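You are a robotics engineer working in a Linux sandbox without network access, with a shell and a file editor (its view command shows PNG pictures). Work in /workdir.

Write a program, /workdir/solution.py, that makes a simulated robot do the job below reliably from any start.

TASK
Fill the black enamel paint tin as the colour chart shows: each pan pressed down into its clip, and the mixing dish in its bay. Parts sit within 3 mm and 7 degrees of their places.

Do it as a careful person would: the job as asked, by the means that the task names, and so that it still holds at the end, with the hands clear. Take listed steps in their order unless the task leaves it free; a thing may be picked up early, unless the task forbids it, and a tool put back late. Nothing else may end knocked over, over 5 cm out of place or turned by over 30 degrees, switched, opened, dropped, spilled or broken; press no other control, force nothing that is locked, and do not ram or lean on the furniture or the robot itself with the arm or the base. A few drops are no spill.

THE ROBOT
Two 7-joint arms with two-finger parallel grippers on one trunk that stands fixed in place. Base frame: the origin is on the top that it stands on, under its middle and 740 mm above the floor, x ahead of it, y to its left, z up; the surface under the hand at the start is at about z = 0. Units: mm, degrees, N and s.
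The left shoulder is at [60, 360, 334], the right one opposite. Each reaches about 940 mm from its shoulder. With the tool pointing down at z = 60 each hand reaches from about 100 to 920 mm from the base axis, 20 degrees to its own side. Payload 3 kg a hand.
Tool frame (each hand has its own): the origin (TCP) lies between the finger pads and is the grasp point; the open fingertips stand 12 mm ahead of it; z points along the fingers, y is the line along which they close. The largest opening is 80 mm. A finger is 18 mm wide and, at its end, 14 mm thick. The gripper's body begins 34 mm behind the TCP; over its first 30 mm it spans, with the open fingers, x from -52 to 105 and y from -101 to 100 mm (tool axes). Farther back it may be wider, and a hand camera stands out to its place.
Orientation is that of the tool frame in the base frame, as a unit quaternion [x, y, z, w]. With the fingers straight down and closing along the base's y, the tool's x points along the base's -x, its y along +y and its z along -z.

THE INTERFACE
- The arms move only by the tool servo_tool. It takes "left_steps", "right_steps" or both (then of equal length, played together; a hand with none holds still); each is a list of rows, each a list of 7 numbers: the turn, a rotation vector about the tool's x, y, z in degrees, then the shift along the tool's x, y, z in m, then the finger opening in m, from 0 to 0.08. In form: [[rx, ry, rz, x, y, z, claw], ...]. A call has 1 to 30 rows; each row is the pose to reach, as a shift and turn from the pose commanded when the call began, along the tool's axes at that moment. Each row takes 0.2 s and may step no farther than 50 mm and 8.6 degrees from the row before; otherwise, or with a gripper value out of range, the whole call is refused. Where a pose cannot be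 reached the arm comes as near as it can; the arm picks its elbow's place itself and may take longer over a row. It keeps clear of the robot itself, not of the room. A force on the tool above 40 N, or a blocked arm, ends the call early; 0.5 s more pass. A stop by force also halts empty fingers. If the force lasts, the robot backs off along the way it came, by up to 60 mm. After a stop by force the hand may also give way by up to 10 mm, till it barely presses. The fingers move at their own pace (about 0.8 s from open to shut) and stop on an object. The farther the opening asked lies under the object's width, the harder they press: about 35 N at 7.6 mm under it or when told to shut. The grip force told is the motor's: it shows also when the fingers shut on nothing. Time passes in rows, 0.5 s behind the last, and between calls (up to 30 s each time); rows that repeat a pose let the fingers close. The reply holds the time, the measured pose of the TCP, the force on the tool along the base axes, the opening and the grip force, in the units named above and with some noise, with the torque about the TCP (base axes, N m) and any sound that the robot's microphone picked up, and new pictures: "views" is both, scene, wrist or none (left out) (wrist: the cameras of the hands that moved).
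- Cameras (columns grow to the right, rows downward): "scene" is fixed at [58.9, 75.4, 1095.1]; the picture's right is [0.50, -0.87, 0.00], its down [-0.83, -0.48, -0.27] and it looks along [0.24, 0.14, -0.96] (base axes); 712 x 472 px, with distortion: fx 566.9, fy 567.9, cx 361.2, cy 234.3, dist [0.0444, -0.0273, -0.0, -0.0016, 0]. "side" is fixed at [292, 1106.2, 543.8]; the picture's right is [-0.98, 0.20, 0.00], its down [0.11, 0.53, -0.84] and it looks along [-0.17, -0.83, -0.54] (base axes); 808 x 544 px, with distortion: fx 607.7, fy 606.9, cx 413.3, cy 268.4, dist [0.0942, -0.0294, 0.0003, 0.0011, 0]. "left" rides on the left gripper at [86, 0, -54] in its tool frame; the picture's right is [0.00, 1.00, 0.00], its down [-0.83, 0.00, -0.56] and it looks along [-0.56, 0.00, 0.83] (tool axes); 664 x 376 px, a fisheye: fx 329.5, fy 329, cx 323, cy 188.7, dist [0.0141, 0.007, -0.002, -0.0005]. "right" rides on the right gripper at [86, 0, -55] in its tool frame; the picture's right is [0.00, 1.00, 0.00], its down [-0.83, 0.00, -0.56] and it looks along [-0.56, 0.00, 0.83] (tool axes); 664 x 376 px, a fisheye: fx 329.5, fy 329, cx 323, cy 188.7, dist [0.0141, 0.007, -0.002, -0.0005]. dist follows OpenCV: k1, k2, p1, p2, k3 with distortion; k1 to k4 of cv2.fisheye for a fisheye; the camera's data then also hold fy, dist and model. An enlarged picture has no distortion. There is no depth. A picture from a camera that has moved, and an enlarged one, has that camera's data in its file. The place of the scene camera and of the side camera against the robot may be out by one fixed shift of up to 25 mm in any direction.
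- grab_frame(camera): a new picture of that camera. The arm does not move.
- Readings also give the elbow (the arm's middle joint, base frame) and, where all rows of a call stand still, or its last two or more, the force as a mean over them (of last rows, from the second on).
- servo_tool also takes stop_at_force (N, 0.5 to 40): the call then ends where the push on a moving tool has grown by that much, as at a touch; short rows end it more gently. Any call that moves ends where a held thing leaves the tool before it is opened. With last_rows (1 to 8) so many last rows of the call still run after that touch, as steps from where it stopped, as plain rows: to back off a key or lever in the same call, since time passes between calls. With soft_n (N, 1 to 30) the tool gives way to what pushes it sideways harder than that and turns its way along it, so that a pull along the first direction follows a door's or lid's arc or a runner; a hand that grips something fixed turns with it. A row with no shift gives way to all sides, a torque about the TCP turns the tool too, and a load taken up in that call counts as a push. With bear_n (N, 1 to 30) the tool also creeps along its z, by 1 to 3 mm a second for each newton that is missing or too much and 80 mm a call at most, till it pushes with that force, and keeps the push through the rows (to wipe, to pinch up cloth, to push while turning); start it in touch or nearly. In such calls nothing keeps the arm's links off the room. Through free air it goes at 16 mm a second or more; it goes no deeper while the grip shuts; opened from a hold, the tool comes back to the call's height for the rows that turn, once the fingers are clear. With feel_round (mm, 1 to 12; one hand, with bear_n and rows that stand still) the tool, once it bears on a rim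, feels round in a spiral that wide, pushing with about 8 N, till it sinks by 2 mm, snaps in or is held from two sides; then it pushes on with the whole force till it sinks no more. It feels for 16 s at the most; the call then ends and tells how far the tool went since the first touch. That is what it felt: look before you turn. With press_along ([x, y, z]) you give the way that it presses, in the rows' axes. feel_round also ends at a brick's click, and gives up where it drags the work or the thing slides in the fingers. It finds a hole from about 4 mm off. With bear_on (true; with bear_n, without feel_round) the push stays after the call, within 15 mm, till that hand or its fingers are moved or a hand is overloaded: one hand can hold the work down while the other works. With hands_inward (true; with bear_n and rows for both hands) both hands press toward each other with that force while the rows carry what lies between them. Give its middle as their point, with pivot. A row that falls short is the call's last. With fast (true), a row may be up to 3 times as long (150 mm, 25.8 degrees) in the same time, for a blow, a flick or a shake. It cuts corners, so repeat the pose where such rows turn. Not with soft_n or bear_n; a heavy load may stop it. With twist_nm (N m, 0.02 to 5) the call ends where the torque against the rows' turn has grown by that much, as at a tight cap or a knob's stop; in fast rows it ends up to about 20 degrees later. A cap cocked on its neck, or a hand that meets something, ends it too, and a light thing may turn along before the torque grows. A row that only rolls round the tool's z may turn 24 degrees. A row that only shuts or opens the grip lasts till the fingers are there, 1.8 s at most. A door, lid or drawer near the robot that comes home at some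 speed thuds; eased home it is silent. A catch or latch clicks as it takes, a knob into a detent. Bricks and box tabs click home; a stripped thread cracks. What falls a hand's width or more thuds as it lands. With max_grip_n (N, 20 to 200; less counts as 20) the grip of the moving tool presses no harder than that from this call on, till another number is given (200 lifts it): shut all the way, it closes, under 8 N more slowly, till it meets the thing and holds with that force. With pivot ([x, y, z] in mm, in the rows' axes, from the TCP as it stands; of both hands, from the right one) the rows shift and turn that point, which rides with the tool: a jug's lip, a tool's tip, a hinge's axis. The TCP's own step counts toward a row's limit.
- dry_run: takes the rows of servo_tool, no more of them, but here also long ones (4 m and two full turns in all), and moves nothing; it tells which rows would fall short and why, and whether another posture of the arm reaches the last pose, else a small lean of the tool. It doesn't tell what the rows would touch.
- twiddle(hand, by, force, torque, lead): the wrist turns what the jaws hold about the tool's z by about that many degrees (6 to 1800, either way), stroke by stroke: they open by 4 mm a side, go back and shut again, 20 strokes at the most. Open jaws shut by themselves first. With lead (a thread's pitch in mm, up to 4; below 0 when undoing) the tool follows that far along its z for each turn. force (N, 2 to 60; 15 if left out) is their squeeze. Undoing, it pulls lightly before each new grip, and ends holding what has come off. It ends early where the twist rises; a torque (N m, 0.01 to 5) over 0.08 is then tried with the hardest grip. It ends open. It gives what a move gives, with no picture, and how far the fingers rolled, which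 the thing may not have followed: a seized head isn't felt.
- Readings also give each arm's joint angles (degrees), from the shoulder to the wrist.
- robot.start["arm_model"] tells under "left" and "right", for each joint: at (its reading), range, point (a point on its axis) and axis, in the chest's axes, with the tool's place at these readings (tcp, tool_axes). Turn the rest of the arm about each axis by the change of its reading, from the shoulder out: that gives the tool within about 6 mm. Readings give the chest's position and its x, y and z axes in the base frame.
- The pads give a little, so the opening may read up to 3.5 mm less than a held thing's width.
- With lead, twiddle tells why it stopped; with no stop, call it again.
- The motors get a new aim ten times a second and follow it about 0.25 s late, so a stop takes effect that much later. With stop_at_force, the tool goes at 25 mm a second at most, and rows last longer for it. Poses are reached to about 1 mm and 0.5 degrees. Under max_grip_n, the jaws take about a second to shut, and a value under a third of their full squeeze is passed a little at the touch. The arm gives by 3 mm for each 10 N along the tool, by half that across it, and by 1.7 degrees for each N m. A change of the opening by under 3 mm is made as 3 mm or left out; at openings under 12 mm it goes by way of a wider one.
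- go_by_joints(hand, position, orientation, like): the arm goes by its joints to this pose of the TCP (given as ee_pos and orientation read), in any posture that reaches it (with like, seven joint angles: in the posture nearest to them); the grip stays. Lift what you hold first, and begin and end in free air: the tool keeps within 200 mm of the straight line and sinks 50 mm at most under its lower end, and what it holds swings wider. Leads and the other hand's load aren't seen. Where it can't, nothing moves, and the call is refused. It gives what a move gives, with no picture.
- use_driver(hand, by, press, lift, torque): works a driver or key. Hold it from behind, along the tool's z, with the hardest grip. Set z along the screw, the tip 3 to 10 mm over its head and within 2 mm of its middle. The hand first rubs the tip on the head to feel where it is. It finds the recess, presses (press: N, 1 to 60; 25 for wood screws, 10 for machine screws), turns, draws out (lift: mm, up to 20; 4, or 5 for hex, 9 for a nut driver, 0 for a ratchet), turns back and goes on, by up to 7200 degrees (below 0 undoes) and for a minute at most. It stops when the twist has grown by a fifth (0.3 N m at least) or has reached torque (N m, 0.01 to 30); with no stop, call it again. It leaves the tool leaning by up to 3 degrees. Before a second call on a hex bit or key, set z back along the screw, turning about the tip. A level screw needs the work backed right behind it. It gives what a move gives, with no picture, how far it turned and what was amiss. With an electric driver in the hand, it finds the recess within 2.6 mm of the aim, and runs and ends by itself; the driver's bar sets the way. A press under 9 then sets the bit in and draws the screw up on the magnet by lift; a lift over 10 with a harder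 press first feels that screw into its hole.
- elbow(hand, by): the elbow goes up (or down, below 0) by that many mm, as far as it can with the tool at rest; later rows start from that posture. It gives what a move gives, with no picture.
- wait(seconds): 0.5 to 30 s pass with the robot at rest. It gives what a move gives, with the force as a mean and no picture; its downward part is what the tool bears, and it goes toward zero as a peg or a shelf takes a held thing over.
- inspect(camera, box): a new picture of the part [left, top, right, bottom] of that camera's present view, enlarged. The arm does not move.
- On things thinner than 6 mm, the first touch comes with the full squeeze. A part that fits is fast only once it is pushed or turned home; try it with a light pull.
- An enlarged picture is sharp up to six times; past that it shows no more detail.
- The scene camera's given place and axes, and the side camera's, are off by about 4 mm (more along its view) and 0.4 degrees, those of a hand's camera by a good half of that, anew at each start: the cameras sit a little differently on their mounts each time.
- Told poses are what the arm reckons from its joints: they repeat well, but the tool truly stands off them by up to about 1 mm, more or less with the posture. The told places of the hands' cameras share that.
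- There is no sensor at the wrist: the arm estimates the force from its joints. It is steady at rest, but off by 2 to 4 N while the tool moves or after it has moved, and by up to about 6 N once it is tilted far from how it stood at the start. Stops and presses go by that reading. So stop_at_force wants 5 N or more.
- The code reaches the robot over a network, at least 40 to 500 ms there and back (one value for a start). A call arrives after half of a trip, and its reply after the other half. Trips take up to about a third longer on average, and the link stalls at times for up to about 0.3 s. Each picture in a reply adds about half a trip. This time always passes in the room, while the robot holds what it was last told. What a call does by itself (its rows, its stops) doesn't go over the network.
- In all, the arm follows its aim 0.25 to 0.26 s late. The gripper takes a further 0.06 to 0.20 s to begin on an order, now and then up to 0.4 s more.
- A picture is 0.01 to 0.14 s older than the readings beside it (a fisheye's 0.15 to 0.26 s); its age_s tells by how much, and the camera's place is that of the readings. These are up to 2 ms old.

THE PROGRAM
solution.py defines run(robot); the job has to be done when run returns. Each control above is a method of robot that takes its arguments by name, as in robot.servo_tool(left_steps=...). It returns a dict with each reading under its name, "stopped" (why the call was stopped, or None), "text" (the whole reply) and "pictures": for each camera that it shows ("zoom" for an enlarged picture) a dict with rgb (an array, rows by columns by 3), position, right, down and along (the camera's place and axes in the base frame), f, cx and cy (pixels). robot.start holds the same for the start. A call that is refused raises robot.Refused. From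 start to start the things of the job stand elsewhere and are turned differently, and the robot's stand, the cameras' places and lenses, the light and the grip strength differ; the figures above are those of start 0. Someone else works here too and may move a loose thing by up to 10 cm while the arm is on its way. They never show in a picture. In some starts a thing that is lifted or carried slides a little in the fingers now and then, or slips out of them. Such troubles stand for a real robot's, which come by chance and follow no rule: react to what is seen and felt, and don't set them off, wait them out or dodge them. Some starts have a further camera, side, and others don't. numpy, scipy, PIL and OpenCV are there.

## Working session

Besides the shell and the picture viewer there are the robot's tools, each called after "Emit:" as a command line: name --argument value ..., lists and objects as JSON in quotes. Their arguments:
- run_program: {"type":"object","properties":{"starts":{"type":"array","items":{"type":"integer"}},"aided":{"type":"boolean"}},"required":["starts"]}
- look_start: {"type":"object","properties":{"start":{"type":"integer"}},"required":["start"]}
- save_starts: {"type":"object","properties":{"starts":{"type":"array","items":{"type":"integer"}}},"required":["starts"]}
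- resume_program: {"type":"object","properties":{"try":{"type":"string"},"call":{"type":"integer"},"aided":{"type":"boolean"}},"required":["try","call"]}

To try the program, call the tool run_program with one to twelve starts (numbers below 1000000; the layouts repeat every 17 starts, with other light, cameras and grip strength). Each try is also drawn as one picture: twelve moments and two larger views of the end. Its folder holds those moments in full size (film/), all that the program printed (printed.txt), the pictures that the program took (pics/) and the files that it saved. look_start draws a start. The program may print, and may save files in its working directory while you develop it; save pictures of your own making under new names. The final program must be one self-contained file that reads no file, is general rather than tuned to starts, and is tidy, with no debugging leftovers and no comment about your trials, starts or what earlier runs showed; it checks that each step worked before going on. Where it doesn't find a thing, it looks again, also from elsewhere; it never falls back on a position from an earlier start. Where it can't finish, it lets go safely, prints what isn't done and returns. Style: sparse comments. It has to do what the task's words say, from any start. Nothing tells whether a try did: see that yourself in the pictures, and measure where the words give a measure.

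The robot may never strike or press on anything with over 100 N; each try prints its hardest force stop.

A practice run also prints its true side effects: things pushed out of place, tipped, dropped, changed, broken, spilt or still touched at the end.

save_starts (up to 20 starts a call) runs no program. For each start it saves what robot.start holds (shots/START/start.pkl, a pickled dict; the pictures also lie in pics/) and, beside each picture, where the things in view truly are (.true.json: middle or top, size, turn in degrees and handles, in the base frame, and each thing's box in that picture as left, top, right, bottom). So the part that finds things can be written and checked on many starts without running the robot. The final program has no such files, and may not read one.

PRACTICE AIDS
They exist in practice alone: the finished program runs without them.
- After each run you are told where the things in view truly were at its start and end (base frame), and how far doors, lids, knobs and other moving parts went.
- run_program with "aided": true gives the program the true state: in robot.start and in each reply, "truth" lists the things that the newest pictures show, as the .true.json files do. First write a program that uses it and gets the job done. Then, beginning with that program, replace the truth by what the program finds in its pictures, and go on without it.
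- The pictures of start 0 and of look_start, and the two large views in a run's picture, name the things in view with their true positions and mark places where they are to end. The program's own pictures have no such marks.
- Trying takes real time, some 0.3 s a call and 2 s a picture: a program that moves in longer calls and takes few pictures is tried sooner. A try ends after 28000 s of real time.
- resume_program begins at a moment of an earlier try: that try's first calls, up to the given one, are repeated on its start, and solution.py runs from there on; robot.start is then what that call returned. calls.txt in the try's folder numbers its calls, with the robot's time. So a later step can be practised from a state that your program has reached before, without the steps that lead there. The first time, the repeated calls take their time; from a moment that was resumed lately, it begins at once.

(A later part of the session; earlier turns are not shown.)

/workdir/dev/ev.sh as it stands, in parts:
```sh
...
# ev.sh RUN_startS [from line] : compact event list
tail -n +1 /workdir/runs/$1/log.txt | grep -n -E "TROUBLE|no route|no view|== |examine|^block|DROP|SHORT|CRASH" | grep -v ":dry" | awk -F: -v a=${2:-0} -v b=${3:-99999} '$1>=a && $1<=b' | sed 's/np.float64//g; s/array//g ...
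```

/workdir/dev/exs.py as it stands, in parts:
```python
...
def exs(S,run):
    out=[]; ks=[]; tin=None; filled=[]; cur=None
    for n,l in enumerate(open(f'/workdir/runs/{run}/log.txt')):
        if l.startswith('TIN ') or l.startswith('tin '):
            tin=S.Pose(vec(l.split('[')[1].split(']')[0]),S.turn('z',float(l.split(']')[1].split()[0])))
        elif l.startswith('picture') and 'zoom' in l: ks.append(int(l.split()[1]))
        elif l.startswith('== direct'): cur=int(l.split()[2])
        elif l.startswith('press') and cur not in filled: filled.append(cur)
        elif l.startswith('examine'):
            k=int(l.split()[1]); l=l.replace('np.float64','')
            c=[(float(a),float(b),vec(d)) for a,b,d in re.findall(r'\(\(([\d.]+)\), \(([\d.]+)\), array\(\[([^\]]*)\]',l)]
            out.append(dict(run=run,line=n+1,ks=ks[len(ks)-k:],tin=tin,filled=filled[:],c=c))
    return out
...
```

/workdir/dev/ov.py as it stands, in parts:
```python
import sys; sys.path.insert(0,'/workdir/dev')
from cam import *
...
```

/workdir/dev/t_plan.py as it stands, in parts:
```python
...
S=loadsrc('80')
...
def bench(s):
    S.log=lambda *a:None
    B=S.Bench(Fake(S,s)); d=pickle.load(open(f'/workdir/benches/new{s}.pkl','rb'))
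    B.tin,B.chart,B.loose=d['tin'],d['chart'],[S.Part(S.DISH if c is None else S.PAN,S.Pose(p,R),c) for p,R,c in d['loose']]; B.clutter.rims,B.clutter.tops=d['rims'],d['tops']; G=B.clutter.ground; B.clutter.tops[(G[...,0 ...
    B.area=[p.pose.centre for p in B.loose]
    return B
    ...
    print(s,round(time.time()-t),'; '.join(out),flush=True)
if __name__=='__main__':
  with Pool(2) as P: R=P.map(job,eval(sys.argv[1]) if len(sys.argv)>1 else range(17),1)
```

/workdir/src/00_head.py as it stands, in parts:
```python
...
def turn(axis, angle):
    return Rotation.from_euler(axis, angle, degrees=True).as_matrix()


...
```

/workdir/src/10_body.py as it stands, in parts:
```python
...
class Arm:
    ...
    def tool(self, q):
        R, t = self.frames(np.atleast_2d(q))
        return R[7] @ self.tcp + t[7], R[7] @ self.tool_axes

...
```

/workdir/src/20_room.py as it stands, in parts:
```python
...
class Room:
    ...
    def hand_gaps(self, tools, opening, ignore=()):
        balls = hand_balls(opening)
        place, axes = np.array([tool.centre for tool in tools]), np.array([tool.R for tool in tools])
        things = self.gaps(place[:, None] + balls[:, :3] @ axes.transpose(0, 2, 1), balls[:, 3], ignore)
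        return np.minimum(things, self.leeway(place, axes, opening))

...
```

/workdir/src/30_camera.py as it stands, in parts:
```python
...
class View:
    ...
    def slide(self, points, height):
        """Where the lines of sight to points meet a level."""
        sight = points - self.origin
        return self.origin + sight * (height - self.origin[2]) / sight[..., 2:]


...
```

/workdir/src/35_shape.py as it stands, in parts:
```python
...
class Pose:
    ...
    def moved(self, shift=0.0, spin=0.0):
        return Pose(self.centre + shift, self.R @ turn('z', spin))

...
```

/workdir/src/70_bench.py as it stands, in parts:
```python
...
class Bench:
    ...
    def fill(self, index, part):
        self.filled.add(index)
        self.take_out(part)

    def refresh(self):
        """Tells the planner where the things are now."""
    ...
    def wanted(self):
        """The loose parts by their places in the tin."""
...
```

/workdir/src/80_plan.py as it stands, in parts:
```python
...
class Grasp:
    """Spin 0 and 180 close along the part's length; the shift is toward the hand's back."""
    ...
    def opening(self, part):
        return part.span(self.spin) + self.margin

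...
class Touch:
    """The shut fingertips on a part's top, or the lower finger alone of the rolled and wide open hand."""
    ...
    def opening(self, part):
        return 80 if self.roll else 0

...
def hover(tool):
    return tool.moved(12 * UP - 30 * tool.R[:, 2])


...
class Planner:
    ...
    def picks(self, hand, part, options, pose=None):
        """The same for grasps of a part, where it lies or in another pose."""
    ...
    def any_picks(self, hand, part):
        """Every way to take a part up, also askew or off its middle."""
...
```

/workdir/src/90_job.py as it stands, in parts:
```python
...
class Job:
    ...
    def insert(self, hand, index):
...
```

Emit:
run_program --starts '[119,122,123,132,135,130,131,133,121,126,124,127]'

```text
start 119: the program ran to its end; ended at 1086 s after 582 calls; force stops 0; side effects: none; picture: runs/029_start119/film.png
truly, at the start (base frame, mm): black enamel paint tin middle [302.0, 264.0, 11.0], turned -97.0 degrees; lemon watercolour pan middle [371.0, 436.0, 6.0], turned -129.0 degrees; orange watercolour pan middle [388.0, 541.0, 6.0], turned 117.0 degrees; scarlet watercolour pan middle [348.0, 63.0, 12.0], turned -91.0 degrees; rose watercolour pan middle [382.0, 592.0, 6.0], turned -86.0 degrees; violet watercolour pan middle [226.0, -80.0, 12.0], turned -26.0 degrees; cobalt watercolour pan middle [174.0, -173.0, 6.0], turned -64.0 degrees; sky watercolour pan middle [448.0, 95.0, 6.0], turned -130.0 degrees; teal watercolour pan middle [108.0, 605.0, 6.0], turned -154.0 degrees; lime watercolour pan middle [236.0, 562.0, 12.0], turned -33.0 degrees; forest watercolour pan middle [537.0, -60.0, 6.0], turned -81.0 degrees; ochre watercolour pan middle [258.0, 679.0, 6.0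], turned 36.0 degrees; sienna watercolour pan middle [422.0, 441.0, 6.0], turned -78.0 degrees; maroon watercolour pan middle [83.0, -21.0, 6.0], turned -144.0 degrees; grey watercolour pan middle [229.0, 507.0, 12.0], turned -160.0 degrees; black watercolour pan middle [270.0, -196.0, 6.0], turned -174.0 degrees
truly, at the end (base frame, mm): black enamel paint tin middle [302.0, 264.0, 11.0], turned -98.0 degrees; lemon watercolour pan middle [341.0, 369.0, 14.0], turned -98.0 degrees; orange watercolour pan middle [338.0, 346.0, 14.0], turned 82.0 degrees; scarlet watercolour pan middle [335.0, 324.0, 14.0], turned -98.0 degrees; rose watercolour pan middle [332.0, 301.0, 14.0], turned 82.0 degrees; violet watercolour pan middle [329.0, 280.0, 14.0], turned 82.0 degrees; cobalt watercolour pan middle [326.0, 256.0, 14.0], turned -98.0 degrees; sky watercolour pan middle [324.0, 235.0, 14.0], turned -98.0 degrees; teal watercolour pan middle [320.0, 212.0, 14.0], turned 82.0 degrees; lime watercolour pan middle [292.0, 375.0, 14.0], turned 82.0 degrees; forest watercolour pan middle [289.0, 353.0, 14.0], turned -98.0 degrees; ochre watercolour pan middle [286.0, 330.0, 14.0], turned 82.0 degrees; sienna watercolour pan middle [283.0, 309.0, 14.0], turned -98.0 degrees; maroon watercolour pan middle [280.0, 285.0, 14.0], turned 82.0 degrees; grey watercolour pan middle [277.0, 263.0, 14.0], turned 82.0 degrees; black watercolour pan middle [274.0, 242.0, 14.0], turned -98.0 degrees
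A step failed (the left hand was stopped: stopped in row 3 (left hand): the held thing left the tool; the commanded pose is now the measured one); looking again.
The tin is filled as the chart shows.

start 122: the program ran to its end; ended at 950 s after 640 calls; force stops 0; side effects: none; picture: runs/029_start122/film.png
truly, at the start (base frame, mm): black enamel paint tin middle [314.0, 67.0, 11.0], turned -168.0 degrees; lemon watercolour pan middle [449.0, 229.0, 6.0], turned -123.0 degrees; orange watercolour pan middle [441.0, 460.0, 6.0], turned -3.0 degrees; scarlet watercolour pan middle [315.0, -329.0, 6.0], turned -34.0 degrees; rose watercolour pan middle [513.0, 351.0, 6.0], turned -62.0 degrees; violet watercolour pan middle [440.0, -179.0, 6.0], turned 8.0 degrees; cobalt watercolour pan middle [404.0, -319.0, 6.0], turned -113.0 degrees; sky watercolour pan middle [296.0, -238.0, 12.0], turned -29.0 degrees; teal watercolour pan middle [252.0, 334.0, 12.0], turned 70.0 degrees; lime watercolour pan middle [164.0, 442.0, 6.0], turned -43.0 degrees; forest watercolour pan middle [293.0, -161.0, 12.0], turned -167.0 degrees; ochre watercolour pan middle [265.0, 489.0, 6.0], turned 80.0 degrees; sienna watercolour pan middle [351.0, 348.0, 12.0], turned -11.0 degrees; maroon watercolour pan middle [108.0, -103.0, 6.0], turned -152.0 degrees; grey watercolour pan middle [189.0, 387.0, 6.0], turned 140.0 degrees; black watercolour pan middle [169.0, -69.0, 6.0], turned 42.0 degrees
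truly, at the end (base frame, mm): black enamel paint tin middle [314.0, 67.0, 11.0], turned -168.0 degrees; lemon watercolour pan middle [425.0, 66.0, 14.0], turned 12.0 degrees; orange watercolour pan middle [404.0, 61.0, 14.0], turned 12.0 degrees; scarlet watercolour pan middle [381.0, 56.0, 14.0], turned 12.0 degrees; rose watercolour pan middle [359.0, 52.0, 14.0], turned -168.0 degrees; violet watercolour pan middle [337.0, 47.0, 14.0], turned 12.0 degrees; cobalt watercolour pan middle [315.0, 42.0, 14.0], turned -168.0 degrees; sky watercolour pan middle [294.0, 37.0, 14.0], turned 12.0 degrees; teal watercolour pan middle [272.0, 32.0, 14.0], turned 12.0 degrees; lime watercolour pan middle [415.0, 115.0, 14.0], turned -168.0 degrees; forest watercolour pan middle [393.0, 110.0, 14.0], turned 12.0 degrees; ochre watercolour pan middle [370.0, 105.0, 14.0], turned -168.0 degrees; sienna watercolour pan middle [349.0, 101.0, 14.0], turned 12.0 degrees; maroon watercolour pan middle [327.0, 96.0, 14.0], turned -168.0 degrees; grey watercolour pan middle [305.0, 91.0, 14.0], turned -168.0 degrees; black watercolour pan middle [283.0, 86.0, 14.0], turned -168.0 degrees
A step failed (there is no room for the fingers); looking again.
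A step failed (the hand did not get to the part); looking again.
The tin is filled as the chart shows.

start 123: the program ran to its end; ended at 958 s after 573 calls; force stops 1, the hardest at 40 N; side effects: none; picture: runs/029_start123/film.png
truly, at the start (base frame, mm): black enamel paint tin middle [362.0, 18.0, 11.0], turned 7.0 degrees; lemon watercolour pan middle [477.0, 325.0, 6.0], turned 1.0 degrees; orange watercolour pan middle [110.0, 222.0, 6.0], turned -52.0 degrees; scarlet watercolour pan middle [310.0, -278.0, 12.0], turned 83.0 degrees; rose watercolour pan middle [397.0, 467.0, 6.0], turned 24.0 degrees; violet watercolour pan middle [369.0, -392.0, 6.0], turned 174.0 degrees; cobalt watercolour pan middle [243.0, -180.0, 12.0], turned -93.0 degrees; sky watercolour pan middle [469.0, -130.0, 6.0], turned -107.0 degrees; teal watercolour pan middle [317.0, 238.0, 12.0], turned -179.0 degrees; lime watercolour pan middle [264.0, 344.0, 12.0], turned -45.0 degrees; forest watercolour pan middle [178.0, -153.0, 6.0], turned 6.0 degrees; ochre watercolour pan middle [423.0, 313.0, 6.0], turned -150.0 degrees; sienna watercolour pan middle [410.0, 387.0, 6.0], turned -40.0 degrees; maroon watercolour pan middle [319.0, -229.0, 12.0], turned 17.0 degrees; grey watercolour pan middle [250.0, 493.0, 6.0], turned 81.0 degrees; black watercolour pan middle [147.0, 145.0, 6.0], turned -111.0 degrees
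truly, at the end (base frame, mm): black enamel paint tin middle [362.0, 19.0, 11.0], turned 7.0 degrees; lemon watercolour pan middle [252.0, 31.0, 14.0], turned 7.0 degrees; orange watercolour pan middle [274.0, 34.0, 14.0], turned 7.0 degrees; scarlet watercolour pan middle [296.0, 36.0, 14.0], turned -173.0 degrees; rose watercolour pan middle [318.0, 39.0, 14.0], turned -173.0 degrees; violet watercolour pan middle [341.0, 41.0, 14.0], turned -173.0 degrees; cobalt watercolour pan middle [363.0, 44.0, 14.0], turned -173.0 degrees; sky watercolour pan middle [385.0, 46.0, 14.0], turned 7.0 degrees; teal watercolour pan middle [408.0, 49.0, 14.0], turned -173.0 degrees; lime watercolour pan middle [258.0, -19.0, 14.0], turned 7.0 degrees; forest watercolour pan middle [280.0, -16.0, 14.0], turned 7.0 degrees; ochre watercolour pan middle [302.0, -14.0, 14.0], turned -173.0 degrees; sienna watercolour pan middle [324.0, -11.0, 14.0], turned 7.0 degrees; maroon watercolour pan middle [347.0, -9.0, 14.0], turned 7.0 degrees; grey watercolour pan middle [369.0, -6.0, 14.0], turned 7.0 degrees; black watercolour pan middle [391.0, -3.0, 14.0], turned -173.0 degrees
A step failed (the tin is not where it was); looking again.
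A step failed (the part is not where it was); looking again.
A step failed (there is no room for the fingers); looking again.
The tin is filled as the chart shows.

start 132: the program ran to its end; ended at 783 s after 552 calls; force stops 0; side effects: none; picture: runs/029_start132/film.png
truly, at the start (base frame, mm): black enamel paint tin middle [280.0, 147.0, 11.0], turned -90.0 degrees; lemon watercolour pan middle [372.0, 324.0, 6.0], turned -160.0 degrees; orange watercolour pan middle [383.0, 468.0, 6.0], turned 99.0 degrees; scarlet watercolour pan middle [91.0, -122.0, 6.0], turned -175.0 degrees; rose watercolour pan middle [244.0, 410.0, 12.0], turned -31.0 degrees; violet watercolour pan middle [389.0, -266.0, 6.0], turned 125.0 degrees; cobalt watercolour pan middle [303.0, -108.0, 12.0], turned 72.0 degrees; sky watercolour pan middle [179.0, -264.0, 6.0], turned 170.0 degrees; teal watercolour pan middle [259.0, 573.0, 6.0], turned -101.0 degrees; lime watercolour pan middle [434.0, 373.0, 6.0], turned 171.0 degrees; forest watercolour pan middle [256.0, -25.0, 12.0], turned -7.0 degrees; ochre watercolour pan middle [331.0, 549.0, 6.0], turned 9.0 degrees; sienna watercolour pan middle [107.0, 214.0, 6.0], turned 99.0 degrees; maroon watercolour pan middle [247.0, -133.0, 12.0], turned 0.0 degrees; grey watercolour pan middle [254.0, 351.0, 12.0], turned -64.0 degrees; black watercolour pan middle [73.0, -178.0, 6.0], turned -148.0 degrees
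truly, at the end (base frame, mm): black enamel paint tin middle [281.0, 147.0, 11.0], turned -89.0 degrees; lemon watercolour pan middle [305.0, 255.0, 14.0], turned -89.0 degrees; orange watercolour pan middle [305.0, 232.0, 14.0], turned -89.0 degrees; scarlet watercolour pan middle [305.0, 210.0, 14.0], turned 91.0 degrees; rose watercolour pan middle [305.0, 187.0, 14.0], turned -89.0 degrees; violet watercolour pan middle [306.0, 165.0, 14.0], turned -89.0 degrees; cobalt watercolour pan middle [306.0, 143.0, 14.0], turned 91.0 degrees; sky watercolour pan middle [306.0, 120.0, 14.0], turned 91.0 degrees; teal watercolour pan middle [306.0, 97.0, 14.0], turned 91.0 degrees; lime watercolour pan middle [255.0, 254.0, 14.0], turned -89.0 degrees; forest watercolour pan middle [255.0, 233.0, 14.0], turned 91.0 degrees; ochre watercolour pan middle [255.0, 210.0, 14.0], turned -89.0 degrees; sienna watercolour pan middle [255.0, 187.0, 14.0], turned 91.0 degrees; maroon watercolour pan middle [255.0, 165.0, 14.0], turned -89.0 degrees; grey watercolour pan middle [256.0, 143.0, 14.0], turned -89.0 degrees; black watercolour pan middle [256.0, 119.0, 14.0], turned 91.0 degrees
The tin is filled as the chart shows.

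start 135: the program ran to its end; ended at 894 s after 564 calls; force stops 0; side effects: none; picture: runs/029_start135/film.png
truly, at the start (base frame, mm): black enamel paint tin middle [361.0, 123.0, 11.0], turned -3.0 degrees; lemon watercolour pan middle [217.0, 337.0, 12.0], turned -116.0 degrees; orange watercolour pan middle [330.0, 586.0, 6.0], turned 25.0 degrees; scarlet watercolour pan middle [270.0, -178.0, 12.0], turned 7.0 degrees; rose watercolour pan middle [472.0, 387.0, 6.0], turned 9.0 degrees; violet watercolour pan middle [409.0, -261.0, 6.0], turned -46.0 degrees; cobalt watercolour pan middle [350.0, -299.0, 6.0], turned -147.0 degrees; sky watercolour pan middle [459.0, -36.0, 6.0], turned 71.0 degrees; teal watercolour pan middle [371.0, 357.0, 6.0], turned 101.0 degrees; lime watercolour pan middle [261.0, 384.0, 12.0], turned -121.0 degrees; forest watercolour pan middle [101.0, -194.0, 6.0], turned -144.0 degrees; ochre watercolour pan middle [396.0, 494.0, 6.0], turned 121.0 degrees; sienna watercolour pan middle [253.0, 545.0, 6.0], turned -105.0 degrees; maroon watercolour pan middle [103.0, 56.0, 6.0], turned -158.0 degrees; grey watercolour pan middle [229.0, 492.0, 6.0], turned 116.0 degrees; black watercolour pan middle [268.0, -104.0, 12.0], turned -3.0 degrees
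truly, at the end (base frame, mm): black enamel paint tin middle [361.0, 123.0, 11.0], turned -3.0 degrees; lemon watercolour pan middle [254.0, 154.0, 14.0], turned 177.0 degrees; orange watercolour pan middle [277.0, 153.0, 14.0], turned 177.0 degrees; scarlet watercolour pan middle [299.0, 151.0, 14.0], turned -3.0 degrees; rose watercolour pan middle [322.0, 150.0, 14.0], turned -3.0 degrees; violet watercolour pan middle [345.0, 149.0, 14.0], turned 177.0 degrees; cobalt watercolour pan middle [366.0, 148.0, 14.0], turned 177.0 degrees; sky watercolour pan middle [389.0, 147.0, 14.0], turned 177.0 degrees; teal watercolour pan middle [412.0, 146.0, 14.0], turned 177.0 degrees; lime watercolour pan middle [252.0, 103.0, 14.0], turned 177.0 degrees; forest watercolour pan middle [275.0, 102.0, 14.0], turned 177.0 degrees; ochre watercolour pan middle [297.0, 101.0, 14.0], turned 177.0 degrees; sienna watercolour pan middle [319.0, 100.0, 14.0], turned 177.0 degrees; maroon watercolour pan middle [342.0, 99.0, 14.0], turned 177.0 degrees; grey watercolour pan middle [364.0, 98.0, 14.0], turned -3.0 degrees; black watercolour pan middle [386.0, 97.0, 14.0], turned -3.0 degrees
The tin is filled as the chart shows.

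start 130: the program ran to its end; ended at 849 s after 602 calls; force stops 0; side effects: none; picture: runs/029_start130/film.png
truly, at the start (base frame, mm): black enamel paint tin middle [295.0, 62.0, 11.0], turned -92.0 degrees; lemon watercolour pan middle [139.0, 433.0, 6.0], turned -9.0 degrees; orange watercolour pan middle [466.0, 318.0, 6.0], turned -41.0 degrees; scarlet watercolour pan middle [344.0, -287.0, 12.0], turned -18.0 degrees; rose watercolour pan middle [387.0, 304.0, 6.0], turned 131.0 degrees; violet watercolour pan middle [442.0, -172.0, 6.0], turned 31.0 degrees; cobalt watercolour pan middle [249.0, -221.0, 12.0], turned 28.0 degrees; sky watercolour pan middle [300.0, -367.0, 6.0], turned 139.0 degrees; teal watercolour pan middle [247.0, 323.0, 12.0], turned -13.0 degrees; lime watercolour pan middle [269.0, 477.0, 6.0], turned 129.0 degrees; forest watercolour pan middle [181.0, 110.0, 6.0], turned 122.0 degrees; ochre watercolour pan middle [279.0, 248.0, 12.0], turned -94.0 degrees; sienna watercolour pan middle [78.0, 141.0, 6.0], turned 118.0 degrees; maroon watercolour pan middle [453.0, -107.0, 6.0], turned 78.0 degrees; grey watercolour pan middle [391.0, 249.0, 6.0], turned 150.0 degrees; black watercolour pan middle [225.0, -406.0, 6.0], turned -5.0 degrees
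truly, at the end (base frame, mm): black enamel paint tin middle [295.0, 62.0, 11.0], turned -92.0 degrees; lemon watercolour pan middle [323.0, 169.0, 14.0], turned -92.0 degrees; orange watercolour pan middle [323.0, 147.0, 14.0], turned -92.0 degrees; scarlet watercolour pan middle [322.0, 125.0, 14.0], turned -92.0 degrees; rose watercolour pan middle [321.0, 102.0, 14.0], turned 88.0 degrees; violet watercolour pan middle [320.0, 80.0, 14.0], turned 88.0 degrees; cobalt watercolour pan middle [320.0, 57.0, 14.0], turned 88.0 degrees; sky watercolour pan middle [319.0, 35.0, 14.0], turned 88.0 degrees; teal watercolour pan middle [318.0, 12.0, 14.0], turned -92.0 degrees; lime watercolour pan middle [273.0, 171.0, 14.0], turned 88.0 degrees; forest watercolour pan middle [273.0, 149.0, 14.0], turned 88.0 degrees; ochre watercolour pan middle [272.0, 126.0, 14.0], turned -92.0 degrees; sienna watercolour pan middle [271.0, 104.0, 14.0], turned 88.0 degrees; maroon watercolour pan middle [270.0, 81.0, 14.0], turned 88.0 degrees; grey watercolour pan middle [269.0, 59.0, 14.0], turned 88.0 degrees; black watercolour pan middle [269.0, 37.0, 14.0], turned -92.0 degrees
The tin is filled as the chart shows.

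start 131: the program ran to its end; ended at 965 s after 599 calls; force stops 1, the hardest at 40 N; side effects: none; picture: runs/029_start131/film.png
truly, at the start (base frame, mm): black enamel paint tin middle [279.0, 264.0, 11.0], turned -84.0 degrees; lemon watercolour pan middle [171.0, 358.0, 6.0], turned -160.0 degrees; orange watercolour pan middle [225.0, 457.0, 12.0], turned -15.0 degrees; scarlet watercolour pan middle [76.0, -63.0, 6.0], turned 154.0 degrees; rose watercolour pan middle [78.0, 637.0, 6.0], turned 52.0 degrees; violet watercolour pan middle [482.0, 70.0, 6.0], turned 24.0 degrees; cobalt watercolour pan middle [346.0, -173.0, 6.0], turned -91.0 degrees; sky watercolour pan middle [197.0, -164.0, 6.0], turned -10.0 degrees; teal watercolour pan middle [389.0, 556.0, 6.0], turned -2.0 degrees; lime watercolour pan middle [238.0, 556.0, 12.0], turned -35.0 degrees; forest watercolour pan middle [36.0, 231.0, 6.0], turned 82.0 degrees; ochre watercolour pan middle [321.0, 464.0, 12.0], turned -13.0 degrees; sienna watercolour pan middle [293.0, 691.0, 6.0], turned 100.0 degrees; maroon watercolour pan middle [526.0, 87.0, 6.0], turned 178.0 degrees; grey watercolour pan middle [374.0, 628.0, 6.0], turned 171.0 degrees; black watercolour pan middle [275.0, -199.0, 6.0], turned -78.0 degrees
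truly, at the end (base frame, mm): black enamel paint tin middle [279.0, 264.0, 11.0], turned -84.0 degrees; lemon watercolour pan middle [292.0, 375.0, 14.0], turned 96.0 degrees; orange watercolour pan middle [294.0, 352.0, 14.0], turned -84.0 degrees; scarlet watercolour pan middle [297.0, 329.0, 14.0], turned 96.0 degrees; rose watercolour pan middle [299.0, 307.0, 14.0], turned -84.0 degrees; violet watercolour pan middle [302.0, 284.0, 14.0], turned 96.0 degrees; cobalt watercolour pan middle [304.0, 262.0, 14.0], turned 96.0 degrees; sky watercolour pan middle [307.0, 240.0, 14.0], turned 96.0 degrees; teal watercolour pan middle [309.0, 218.0, 14.0], turned -84.0 degrees; lime watercolour pan middle [242.0, 369.0, 14.0], turned -84.0 degrees; forest watercolour pan middle [244.0, 347.0, 14.0], turned -84.0 degrees; ochre watercolour pan middle [247.0, 325.0, 14.0], turned -84.0 degrees; sienna watercolour pan middle [249.0, 301.0, 14.0], turned -84.0 degrees; maroon watercolour pan middle [252.0, 280.0, 14.0], turned 96.0 degrees; grey watercolour pan middle [254.0, 257.0, 14.0], turned 96.0 degrees; black watercolour pan middle [257.0, 234.0, 14.0], turned 96.0 degrees
The tin is filled as the chart shows.

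start 133: the program ran to its end; ended at 1304 s after 747 calls; force stops 4, the hardest at 53 N; side effects: none; picture: runs/029_start133/film.png
truly, at the start (base frame, mm): black enamel paint tin middle [292.0, 357.0, 11.0], turned -78.0 degrees; lemon watercolour pan middle [164.0, 286.0, 6.0], turned 176.0 degrees; orange watercolour pan middle [393.0, 590.0, 6.0], turned -109.0 degrees; scarlet watercolour pan middle [444.0, 129.0, 6.0], turned 1.0 degrees; rose watercolour pan middle [394.0, 541.0, 6.0], turned -81.0 degrees; violet watercolour pan middle [574.0, 79.0, 6.0], turned -54.0 degrees; cobalt watercolour pan middle [277.0, -37.0, 6.0], turned -8.0 degrees; sky watercolour pan middle [326.0, 31.0, 12.0], turned -112.0 degrees; teal watercolour pan middle [353.0, 763.0, 6.0], turned 18.0 degrees; lime watercolour pan middle [130.0, 544.0, 6.0], turned -82.0 degrees; forest watercolour pan middle [336.0, 177.0, 12.0], turned 75.0 degrees; ochre watercolour pan middle [431.0, 648.0, 6.0], turned 140.0 degrees; sienna watercolour pan middle [322.0, 632.0, 12.0], turned -164.0 degrees; maroon watercolour pan middle [246.0, 163.0, 12.0], turned -101.0 degrees; grey watercolour pan middle [22.0, 696.0, 6.0], turned -84.0 degrees; black watercolour pan middle [401.0, -50.0, 6.0], turned -123.0 degrees
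truly, at the end (base frame, mm): black enamel paint tin middle [292.0, 357.0, 11.0], turned -77.0 degrees; lemon watercolour pan middle [292.0, 469.0, 14.0], turned -77.0 degrees; orange watercolour pan middle [297.0, 447.0, 14.0], turned -77.0 degrees; scarlet watercolour pan middle [302.0, 424.0, 14.0], turned -77.0 degrees; rose watercolour pan middle [307.0, 402.0, 14.0], turned 103.0 degrees; violet watercolour pan middle [312.0, 381.0, 14.0], turned -77.0 degrees; cobalt watercolour pan middle [317.0, 359.0, 14.0], turned 103.0 degrees; sky watercolour pan middle [322.0, 337.0, 14.0], turned -77.0 degrees; teal watercolour pan middle [327.0, 315.0, 14.0], turned 103.0 degrees; lime watercolour pan middle [243.0, 458.0, 14.0], turned -77.0 degrees; forest watercolour pan middle [248.0, 435.0, 14.0], turned -77.0 degrees; ochre watercolour pan middle [253.0, 413.0, 14.0], turned -77.0 degrees; sienna watercolour pan middle [258.0, 391.0, 14.0], turned 103.0 degrees; maroon watercolour pan middle [263.0, 370.0, 15.0], turned 103.0 degrees; grey watercolour pan middle [268.0, 348.0, 14.0], turned -77.0 degrees; black watercolour pan middle [273.0, 326.0, 14.0], turned -77.0 degrees
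A step failed (the part is not where it was); looking again.
A step failed (there is no way to get there); looking again.
A step failed (there is no way to get there); looking again.
A step failed (the part is not down in its place); looking again.
The tin is filled as the chart shows.

start 121: the program ran to its end; ended at 1012 s after 627 calls; force stops 0; side effects: none; picture: runs/029_start121/film.png
truly, at the start (base frame, mm): black enamel paint tin middle [273.0, 160.0, 11.0], turned -89.0 degrees; lemon watercolour pan middle [401.0, 548.0, 6.0], turned 1.0 degrees; orange watercolour pan middle [76.0, 468.0, 6.0], turned -76.0 degrees; scarlet watercolour pan middle [263.0, -131.0, 12.0], turned 26.0 degrees; rose watercolour pan middle [236.0, 499.0, 12.0], turned -103.0 degrees; violet watercolour pan middle [84.0, 104.0, 6.0], turned -73.0 degrees; cobalt watercolour pan middle [288.0, -55.0, 12.0], turned 151.0 degrees; sky watercolour pan middle [246.0, -23.0, 12.0], turned -95.0 degrees; teal watercolour pan middle [158.0, 102.0, 6.0], turned 9.0 degrees; lime watercolour pan middle [408.0, 342.0, 6.0], turned -137.0 degrees; forest watercolour pan middle [79.0, 36.0, 6.0], turned 87.0 degrees; ochre watercolour pan middle [113.0, 237.0, 6.0], turned -6.0 degrees; sienna watercolour pan middle [408.0, 400.0, 6.0], turned -10.0 degrees; maroon watercolour pan middle [180.0, -224.0, 6.0], turned -166.0 degrees; grey watercolour pan middle [305.0, 568.0, 6.0], turned -79.0 degrees; black watercolour pan middle [85.0, -49.0, 6.0], turned -37.0 degrees
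truly, at the end (base frame, mm): black enamel paint tin middle [274.0, 160.0, 11.0], turned -89.0 degrees; lemon watercolour pan middle [297.0, 268.0, 14.0], turned -89.0 degrees; orange watercolour pan middle [297.0, 246.0, 14.0], turned 91.0 degrees; scarlet watercolour pan middle [298.0, 224.0, 14.0], turned 91.0 degrees; rose watercolour pan middle [298.0, 201.0, 14.0], turned 91.0 degrees; violet watercolour pan middle [298.0, 179.0, 14.0], turned -89.0 degrees; cobalt watercolour pan middle [299.0, 156.0, 14.0], turned 91.0 degrees; sky watercolour pan middle [299.0, 133.0, 14.0], turned -89.0 degrees; teal watercolour pan middle [299.0, 111.0, 14.0], turned -89.0 degrees; lime watercolour pan middle [247.0, 268.0, 14.0], turned -89.0 degrees; forest watercolour pan middle [247.0, 246.0, 14.0], turned 91.0 degrees; ochre watercolour pan middle [247.0, 222.0, 14.0], turned 91.0 degrees; sienna watercolour pan middle [248.0, 200.0, 14.0], turned -89.0 degrees; maroon watercolour pan middle [248.0, 177.0, 14.0], turned 91.0 degrees; grey watercolour pan middle [249.0, 155.0, 14.0], turned -89.0 degrees; black watercolour pan middle [249.0, 132.0, 14.0], turned -89.0 degrees
A step failed (there is no room for the fingers); looking again.
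The tin is filled as the chart shows.

start 126: the program ran to its end; ended at 995 s after 595 calls; force stops 0; side effects: none; picture: runs/029_start126/film.png
truly, at the start (base frame, mm): black enamel paint tin middle [214.0, -2.0, 11.0], turned 9.0 degrees; lemon watercolour pan middle [368.0, 274.0, 6.0], turned 128.0 degrees; orange watercolour pan middle [240.0, 410.0, 12.0], turned -83.0 degrees; scarlet watercolour pan middle [436.0, -52.0, 6.0], turned 173.0 degrees; rose watercolour pan middle [296.0, 286.0, 12.0], turned -118.0 degrees; violet watercolour pan middle [425.0, 10.0, 6.0], turned -39.0 degrees; cobalt watercolour pan middle [269.0, -127.0, 12.0], turned 122.0 degrees; sky watercolour pan middle [46.0, -152.0, 6.0], turned 24.0 degrees; teal watercolour pan middle [368.0, 375.0, 6.0], turned 72.0 degrees; lime watercolour pan middle [354.0, 199.0, 6.0], turned 86.0 degrees; forest watercolour pan middle [400.0, -334.0, 6.0], turned -7.0 degrees; ochre watercolour pan middle [390.0, 87.0, 6.0], turned 145.0 degrees; sienna watercolour pan middle [383.0, 148.0, 6.0], turned 90.0 degrees; maroon watercolour pan middle [172.0, -119.0, 6.0], turned -91.0 degrees; grey watercolour pan middle [296.0, 382.0, 12.0], turned -159.0 degrees; black watercolour pan middle [381.0, -184.0, 12.0], turned -113.0 degrees
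truly, at the end (base frame, mm): black enamel paint tin middle [213.0, -2.0, 11.0], turned 9.0 degrees; lemon watercolour pan middle [103.0, 6.0, 14.0], turned -171.0 degrees; orange watercolour pan middle [125.0, 9.0, 14.0], turned 9.0 degrees; scarlet watercolour pan middle [146.0, 13.0, 14.0], turned 9.0 degrees; rose watercolour pan middle [169.0, 17.0, 14.0], turned -171.0 degrees; violet watercolour pan middle [191.0, 20.0, 14.0], turned 9.0 degrees; cobalt watercolour pan middle [214.0, 24.0, 14.0], turned -171.0 degrees; sky watercolour pan middle [235.0, 27.0, 14.0], turned 9.0 degrees; teal watercolour pan middle [257.0, 31.0, 14.0], turned 9.0 degrees; lime watercolour pan middle [111.0, -44.0, 14.0], turned -171.0 degrees; forest watercolour pan middle [132.0, -40.0, 14.0], turned -171.0 degrees; ochre watercolour pan middle [154.0, -37.0, 14.0], turned 9.0 degrees; sienna watercolour pan middle [176.0, -33.0, 14.0], turned 9.0 degrees; maroon watercolour pan middle [200.0, -29.0, 14.0], turned 9.0 degrees; grey watercolour pan middle [221.0, -26.0, 14.0], turned -171.0 degrees; black watercolour pan middle [243.0, -22.0, 14.0], turned -171.0 degrees
The tin is filled as the chart shows.

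start 124: the program ran to its end; ended at 950 s after 570 calls; force stops 0; side effects: none; picture: runs/029_start124/film.png
truly, at the start (base frame, mm): black enamel paint tin middle [307.0, 157.0, 11.0], turned -85.0 degrees; lemon watercolour pan middle [460.0, 550.0, 6.0], turned 39.0 degrees; orange watercolour pan middle [169.0, 29.0, 6.0], turned 165.0 degrees; scarlet watercolour pan middle [25.0, -151.0, 6.0], turned -169.0 degrees; rose watercolour pan middle [404.0, 591.0, 6.0], turned 164.0 degrees; violet watercolour pan middle [297.0, -129.0, 12.0], turned 177.0 degrees; cobalt watercolour pan middle [288.0, -29.0, 12.0], turned 144.0 degrees; sky watercolour pan middle [221.0, -271.0, 6.0], turned -91.0 degrees; teal watercolour pan middle [180.0, 543.0, 6.0], turned -143.0 degrees; lime watercolour pan middle [435.0, 368.0, 6.0], turned 114.0 degrees; forest watercolour pan middle [467.0, -22.0, 6.0], turned 158.0 degrees; ochre watercolour pan middle [447.0, 425.0, 6.0], turned 40.0 degrees; sienna watercolour pan middle [329.0, 353.0, 12.0], turned 160.0 degrees; maroon watercolour pan middle [475.0, -232.0, 6.0], turned -44.0 degrees; grey watercolour pan middle [185.0, 314.0, 6.0], turned 167.0 degrees; black watercolour pan middle [177.0, -226.0, 6.0], turned -78.0 degrees
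truly, at the end (base frame, mm): black enamel paint tin middle [307.0, 158.0, 11.0], turned -85.0 degrees; lemon watercolour pan middle [322.0, 269.0, 14.0], turned -85.0 degrees; orange watercolour pan middle [324.0, 246.0, 14.0], turned 95.0 degrees; scarlet watercolour pan middle [326.0, 224.0, 14.0], turned 95.0 degrees; rose watercolour pan middle [328.0, 201.0, 14.0], turned -85.0 degrees; violet watercolour pan middle [330.0, 178.0, 14.0], turned 95.0 degrees; cobalt watercolour pan middle [332.0, 156.0, 14.0], turned 95.0 degrees; sky watercolour pan middle [334.0, 134.0, 14.0], turned 95.0 degrees; teal watercolour pan middle [336.0, 111.0, 14.0], turned 95.0 degrees; lime watercolour pan middle [272.0, 264.0, 14.0], turned 95.0 degrees; forest watercolour pan middle [274.0, 242.0, 14.0], turned -85.0 degrees; ochre watercolour pan middle [276.0, 219.0, 14.0], turned -85.0 degrees; sienna watercolour pan middle [278.0, 197.0, 14.0], turned 95.0 degrees; maroon watercolour pan middle [280.0, 174.0, 14.0], turned 95.0 degrees; grey watercolour pan middle [165.0, 362.0, 6.0], turned 171.0 degrees; black watercolour pan middle [284.0, 130.0, 14.0], turned 95.0 degrees
A step failed (there is no room for the fingers); looking again.
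A step failed (the part is not where it was); looking again.
A step failed (there is no room for the fingers); looking again.
Not in the tin: pan 6 of the lower row

start 127: the program ran to its end; ended at 899 s after 627 calls; force stops 2, the hardest at 40 N; side effects: none; picture: runs/029_start127/film.png
truly, at the start (base frame, mm): black enamel paint tin middle [270.0, 160.0, 11.0], turned -90.0 degrees; lemon watercolour pan middle [307.0, 476.0, 12.0], turned 116.0 degrees; orange watercolour pan middle [406.0, 407.0, 6.0], turned -41.0 degrees; scarlet watercolour pan middle [273.0, -153.0, 12.0], turned 125.0 degrees; rose watercolour pan middle [180.0, 508.0, 6.0], turned -121.0 degrees; violet watercolour pan middle [428.0, -256.0, 6.0], turned -67.0 degrees; cobalt watercolour pan middle [168.0, -232.0, 6.0], turned 180.0 degrees; sky watercolour pan middle [116.0, 0.0, 6.0], turned 132.0 degrees; teal watercolour pan middle [378.0, 461.0, 6.0], turned -166.0 degrees; lime watercolour pan middle [380.0, 552.0, 6.0], turned 11.0 degrees; forest watercolour pan middle [375.0, -108.0, 12.0], turned -167.0 degrees; ochre watercolour pan middle [74.0, 212.0, 6.0], turned -126.0 degrees; sienna watercolour pan middle [254.0, 576.0, 6.0], turned 26.0 degrees; maroon watercolour pan middle [136.0, 88.0, 6.0], turned 179.0 degrees; grey watercolour pan middle [405.0, 332.0, 6.0], turned -144.0 degrees; black watercolour pan middle [306.0, -94.0, 12.0], turned -41.0 degrees
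truly, at the end (base frame, mm): black enamel paint tin middle [270.0, 159.0, 11.0], turned -90.0 degrees; lemon watercolour pan middle [295.0, 267.0, 14.0], turned 90.0 degrees; orange watercolour pan middle [295.0, 245.0, 14.0], turned 90.0 degrees; scarlet watercolour pan middle [295.0, 222.0, 14.0], turned 90.0 degrees; rose watercolour pan middle [295.0, 200.0, 14.0], turned 90.0 degrees; violet watercolour pan middle [295.0, 178.0, 14.0], turned -90.0 degrees; cobalt watercolour pan middle [295.0, 155.0, 14.0], turned 90.0 degrees; sky watercolour pan middle [295.0, 132.0, 14.0], turned 90.0 degrees; teal watercolour pan middle [295.0, 110.0, 14.0], turned 90.0 degrees; lime watercolour pan middle [245.0, 268.0, 14.0], turned 90.0 degrees; forest watercolour pan middle [245.0, 244.0, 14.0], turned -90.0 degrees; ochre watercolour pan middle [245.0, 222.0, 14.0], turned -90.0 degrees; sienna watercolour pan middle [245.0, 200.0, 14.0], turned 90.0 degrees; maroon watercolour pan middle [245.0, 178.0, 14.0], turned -90.0 degrees; grey watercolour pan middle [245.0, 155.0, 14.0], turned -90.0 degrees; black watercolour pan middle [245.0, 132.0, 14.0], turned -90.0 degrees
A step failed (there is no room for the fingers); looking again.
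The tin is filled as the chart shows.
```

```bash
cd /workdir; cp solution.py /tmp/final_029.py; cp -r src /tmp/src_029; ls runs/029_start124 runs/029_start124/pics | head -20; ls runs/029_start124/pics | wc -l; ls runs/029_start124/pics | tail -30 | grep png | tr '\n' ' '; tail -n 45 runs/029_start124/calls.txt | cut -c1-110
```

```text
runs/029_start124:
calls.txt
film
film.png
pics
printed.txt
solution.py

runs/029_start124/pics:
000_left.json
000_left.png
000_right.json
000_right.png
000_scene.json
000_scene.png
000_side.json
000_side.png
006_right.json
006_right.png
007_zoom.json
252
578_left.png 579_zoom.png 583_zoom.png 588_zoom.png 592_zoom.png 607_left.png 608_zoom.png 610_left.png 611_zoom.png 613_left.png 614_zoom.png 616_left.png 617_zoom.png 620_left.png 621_zoom.png 525 862.6 s go_by_joints
526 864.7 s go_by_joints
527 864.9 s grab_frame
528 865.3 s inspect
529 869.6 s servo_tool
530 871.8 s go_by_joints
531 873.9 s go_by_joints
532 874.2 s inspect
533 874.6 s dry_run
534 876.3 s servo_tool
535 878.6 s servo_tool
536 879.8 s servo_tool
537 880.0 s inspect
538 881.6 s servo_tool
539 883.0 s servo_tool
540 885.6 s go_by_joints
541 885.8 s inspect
542 886.2 s dry_run
543 888.0 s servo_tool
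544 892.5 s servo_tool
545 893.6 s servo_tool
546 894.9 s servo_tool
547 896.0 s servo_tool
548 897.1 s servo_tool
549 901.1 s servo_tool
550 902.3 s servo_tool
551 903.4 s servo_tool
552 904.8 s servo_tool
553 909.1 s go_by_joints
554 911.0 s go_by_joints
555 911.3 s grab_frame
556 911.6 s inspect
557 919.2 s go_by_joints
558 919.5 s grab_frame
559 919.8 s inspect
560 927.5 s go_by_joints
561 927.7 s grab_frame
562 928.1 s inspect
563 935.6 s go_by_joints
564 935.8 s grab_frame
565 936.2 s inspect
566 945.3 s go_by_joints
567 945.5 s grab_frame
568 945.9 s inspect
569 950.2 s go_by_joints
```

View /workdir/runs/029_start124/film.png

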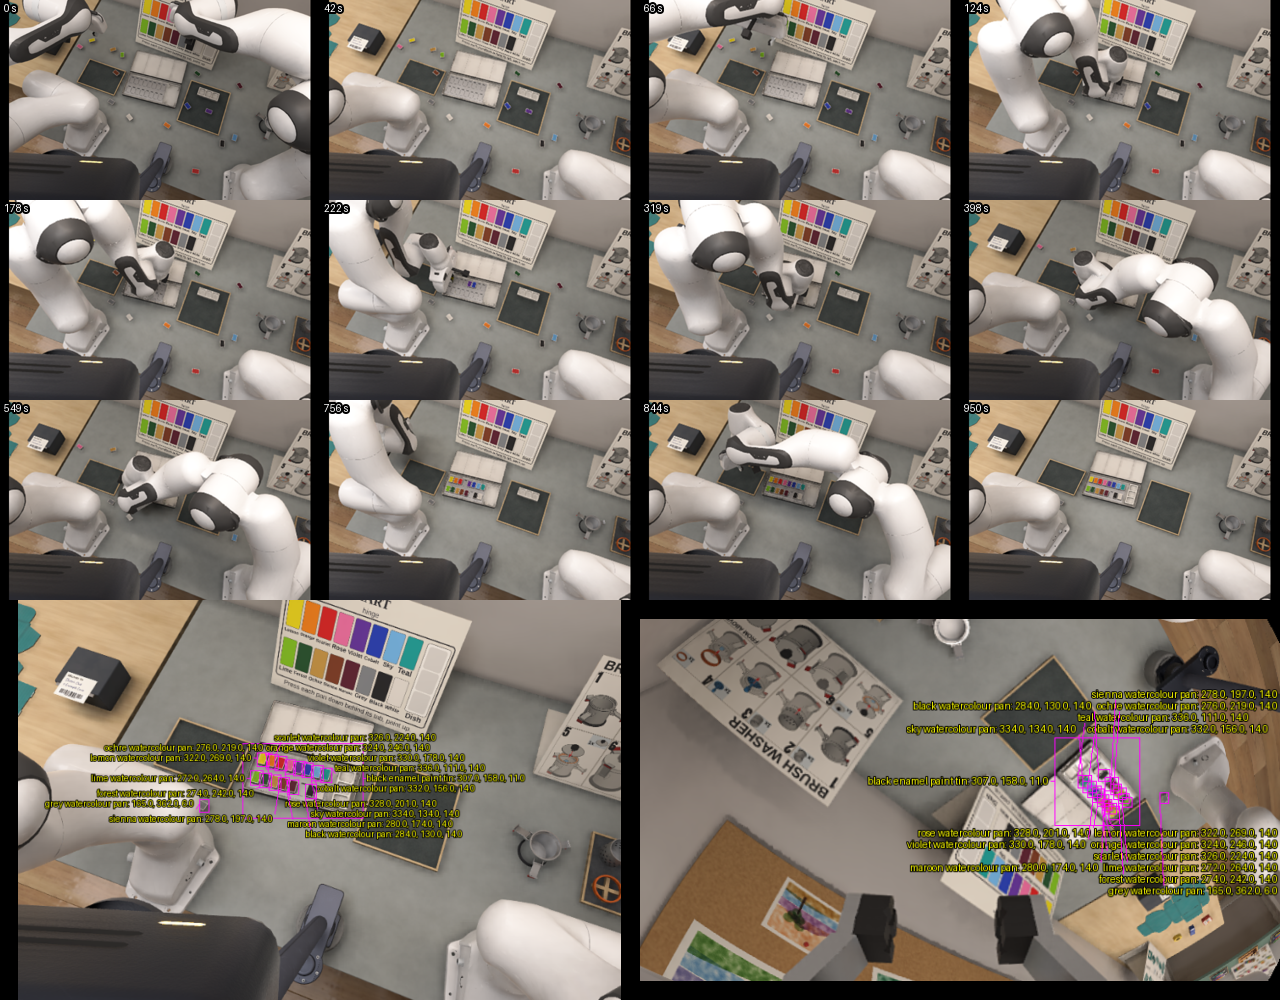

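```bash
cd /workdir && cat > dev/t_foot.py <<'EOF'
import sys; sys.path.insert(0,'/workdir/dev')
from t_plan import *
def alone(s,xy,yaw,index=13):
    B=bench(s); B.area+=list(B.tin(S.PLACES)); w=B.wanted(); p=w[index]
    for k,q in w.items():
        if k not in (index,16): B.fill(k,q)
    p.pose=S.Pose(np.array([*xy,0.]),S.turn('z',yaw)); B.refresh()
    return B,S.Planner(B),p
if __name__=='__main__':
    B,P,p=alone(5,(165,362),171)
    t=time.time()
    print([[(round(r.cost),r.choice) for r in P.any_picks(h,p)[:1]] for h in B.hands.values()], P.slide(list(B.hands.values()),p,135), time.time()-t)
    def top(opts,n=12):
        g=np.array([min(B.room.hand_gaps([t:=o.tool(p,p.pose),t.moved(12*S.UP),S.hover(t)],o.opening(p),(p,))) for o in opts])
        good=[opts[k] for k in np.argsort(-g) if g[k]>0]
        print(len(opts),len(good),'best gap',g.max().round(1),opts[g.argmax()])
        for h in B.hands.values():
            seen=[]
            for r in P.picks(h,p,good) if good else ():
                if r.choice not in seen and len(seen)<n: seen.append(r.choice); print('  ',h.name,round(r.cost),r.choice,g[opts.index(r.choice)].round(1))
    top([S.Grasp(a+b,l,sh,d) for a in (0,180) for b in (0,-15,15) for l in (45,47.5,50,52.5,55,-25,-30) for sh in (-8,-6,0,4,6,8) for d in (5.2,3)],5)
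    top([S.Touch(a,l,r,sh) for a in range(0,360,10) for l in (30,40,-25,-30) for r in (0,-6,6,-12,12,-18,18) for sh in (-7,0,3.5,7)],5)
EOF
python3 dev/t_foot.py
```

```text
[[], []] None 0.5506162643432617
504 6 best gap 3.8 Grasp(spin=195, lean=55, shift=8, depth=3, margin=4.0)
   right 38 Grasp(spin=180, lean=55, shift=8, depth=5.2, margin=4.0) 0.7
   right 40 Grasp(spin=180, lean=55, shift=8, depth=3, margin=4.0) 0.6
   left 43 Grasp(spin=195, lean=55, shift=8, depth=5.2, margin=4.0) 3.2
   left 43 Grasp(spin=180, lean=55, shift=8, depth=5.2, margin=4.0) 0.7
   left 44 Grasp(spin=195, lean=55, shift=8, depth=3, margin=4.0) 3.8
   left 45 Grasp(spin=180, lean=55, shift=8, depth=3, margin=4.0) 0.6
   left 47 Grasp(spin=195, lean=55, shift=6, depth=5.2, margin=4.0) 1.2
4032 6 best gap 1.2 Touch(spin=230, lean=40, roll=6, shift=7)
   right 31 Touch(spin=160, lean=40, roll=-6, shift=7) 1.0
   right 35 Touch(spin=160, lean=40, roll=-12, shift=7) 0.9
   right 36 Touch(spin=170, lean=40, roll=-6, shift=7) 0.4
   left 53 Touch(spin=230, lean=40, roll=6, shift=7) 1.2
   left 59 Touch(spin=220, lean=40, roll=12, shift=7) 0.2
   left 60 Touch(spin=230, lean=40, roll=12, shift=7) 0.6
```

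```bash
cd /workdir && for f in runs/02[1-8]_*/log.txt; do grep -H -E "== slide|did not follow" $f | sed 's/runs.//; s/.log.txt//; s/np.float64//g; s/np.int64//g; s/Touch//; s/  */ /g' | cut -c1-130; done | head -40
```

```text
021_start18:== slide 8 right (spin=190, lean=40, roll=-12, shift=0.0) 21 [176.9 397.6 6. ] [189. 406. 6.]
021_start20:== slide 13 right (spin=200, lean=30, roll=-12, shift=0.0) 19 [188.8 387.1 0. ] [200. 377. 0.]
021_start20:== slide 15 left (spin=320, lean=40, roll=-12, shift=0.0) 22 [ 84.7 -238.9 0. ] [ 84. -224. 0.]
021_start32:== slide 0 right (spin=290, lean=40, roll=12, shift=0.0) 22 [121.2 250.1 -0. ] [131. 239. -0.]
021_start46:== slide 9 right (spin=220, lean=30, roll=12, shift=0.0) 27 [ 34.8 232. 0. ] [ 25. 220. 0.]
021_start46:== slide 0 right (spin=310, lean=40, roll=-12, shift=0.0) 35 [171.2 358.2 0. ] [184. 285. 0.]
021_start46:== slide 0 right (spin=310, lean=40, roll=-12, shift=0.0) 48 [170.9 357.6 0. ] [184. 284. 0.]
021_start46:== slide 0 right (spin=310, lean=40, roll=-12, shift=0.0) 95 [170.5 357.8 0. ] [184. 284. 0.]
021_start48:== slide 0 right (spin=120, lean=30, roll=-12, shift=0.0) 20 [166. 286.9 0. ] [178. 279. 0.]
021_start53:== slide 10 right (spin=160, lean=40, roll=12, shift=0.0) 21 [113.7 239.5 0. ] [126. 231. 0.]
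021_start53:== slide 1 left (spin=10, lean=40, roll=12, shift=0.0) 45 [ 75. 467.7 0. ] [167. 517. 0.]
021_start62:== slide 14 left (spin=270, lean=30, roll=12, shift=0.0) 27 [ 225.3 -405.4 0. ] [ 228. -376. 0.]
025_start51:== slide 6 left (spin=195, lean=0, roll=0, shift=0) 3 [446.9 94.5 0. ] [452. 81. 0.]
025_start54:== slide 13 right (spin=200, lean=30, roll=-12, shift=0) 20 [187.5 385.7 0. ] [199. 376. 0.]
025_start54:== slide 15 left (spin=320, lean=40, roll=-12, shift=0) 22 [ 87.4 -239. 0. ] [ 87. -224. 0.]
025_start63:== slide 0 right (spin=310, lean=40, roll=-12, shift=3.5) 29 [170.3 356.6 0. ] [183. 283. 0.]
025_start65:== slide 0 right (spin=180, lean=40, roll=12, shift=0) 19 [163.2 285.5 0. ] [176. 277. 0.]
025_start70:== slide 10 right (spin=160, lean=30, roll=12, shift=0) 15 [113.8 235.4 0. ] [126. 227. 0.]
025_start70:== slide 1 left (spin=0, lean=40, roll=12, shift=0) 45 [ 75.9 468.2 0. ] [168. 517. 0.]
025_start79:== slide 14 left (spin=270, lean=40, roll=12, shift=0) 29 [ 224.3 -405.2 0. ] [ 227. -375. 0.]
025_start80:== slide 0 right (spin=310, lean=40, roll=-12, shift=3.5) 27 [171.2 358.1 0. ] [184. 285. 0.]
026_start13:== slide 14 right (spin=200, lean=30, roll=-12, shift=0) 23 [ 62.5 233.7 0. ] [ 82. 162. 0.]
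028_start103:== slide 8 right (spin=190, lean=40, roll=-12, shift=0) 21 [177.7 396.9 6. ] [190. 405. 6.]
028_start104:== slide 10 right (spin=160, lean=40, roll=12, shift=0) 21 [112.8 237.2 0. ] [125. 228. 0.]
028_start104:== slide 1 left (spin=0, lean=40, roll=12, shift=0) 46 [ 75.2 467.7 0. ] [167. 516. 0.]
028_start107:== slide 13 right (spin=210, lean=30, roll=12, shift=0) 14 [184.9 314.3 0. ] [189. 300. 0.]
028_start110:== slide 3 left (spin=345, lean=40, roll=0, shift=0) 18 [180.1 508.6 0. ] [167. 516. 0.]
028_start113:== slide 14 left (spin=270, lean=30, roll=12, shift=0) 29 [ 223.7 -405.3 0. ] [ 227. -375. 0.]
028_start114:== slide 0 right (spin=310, lean=40, roll=-12, shift=3.5) 25 [172.6 356.8 0. ] [185. 283. 0.]
028_start116:== slide 0 right (spin=180, lean=40, roll=12, shift=0) 19 [164. 287. 0.] [176. 279. 0.]
028_start117:== slide 0 right (spin=290, lean=40, roll=12, shift=0) 22 [121.8 250.7 0. ] [131. 239. 0.]
```

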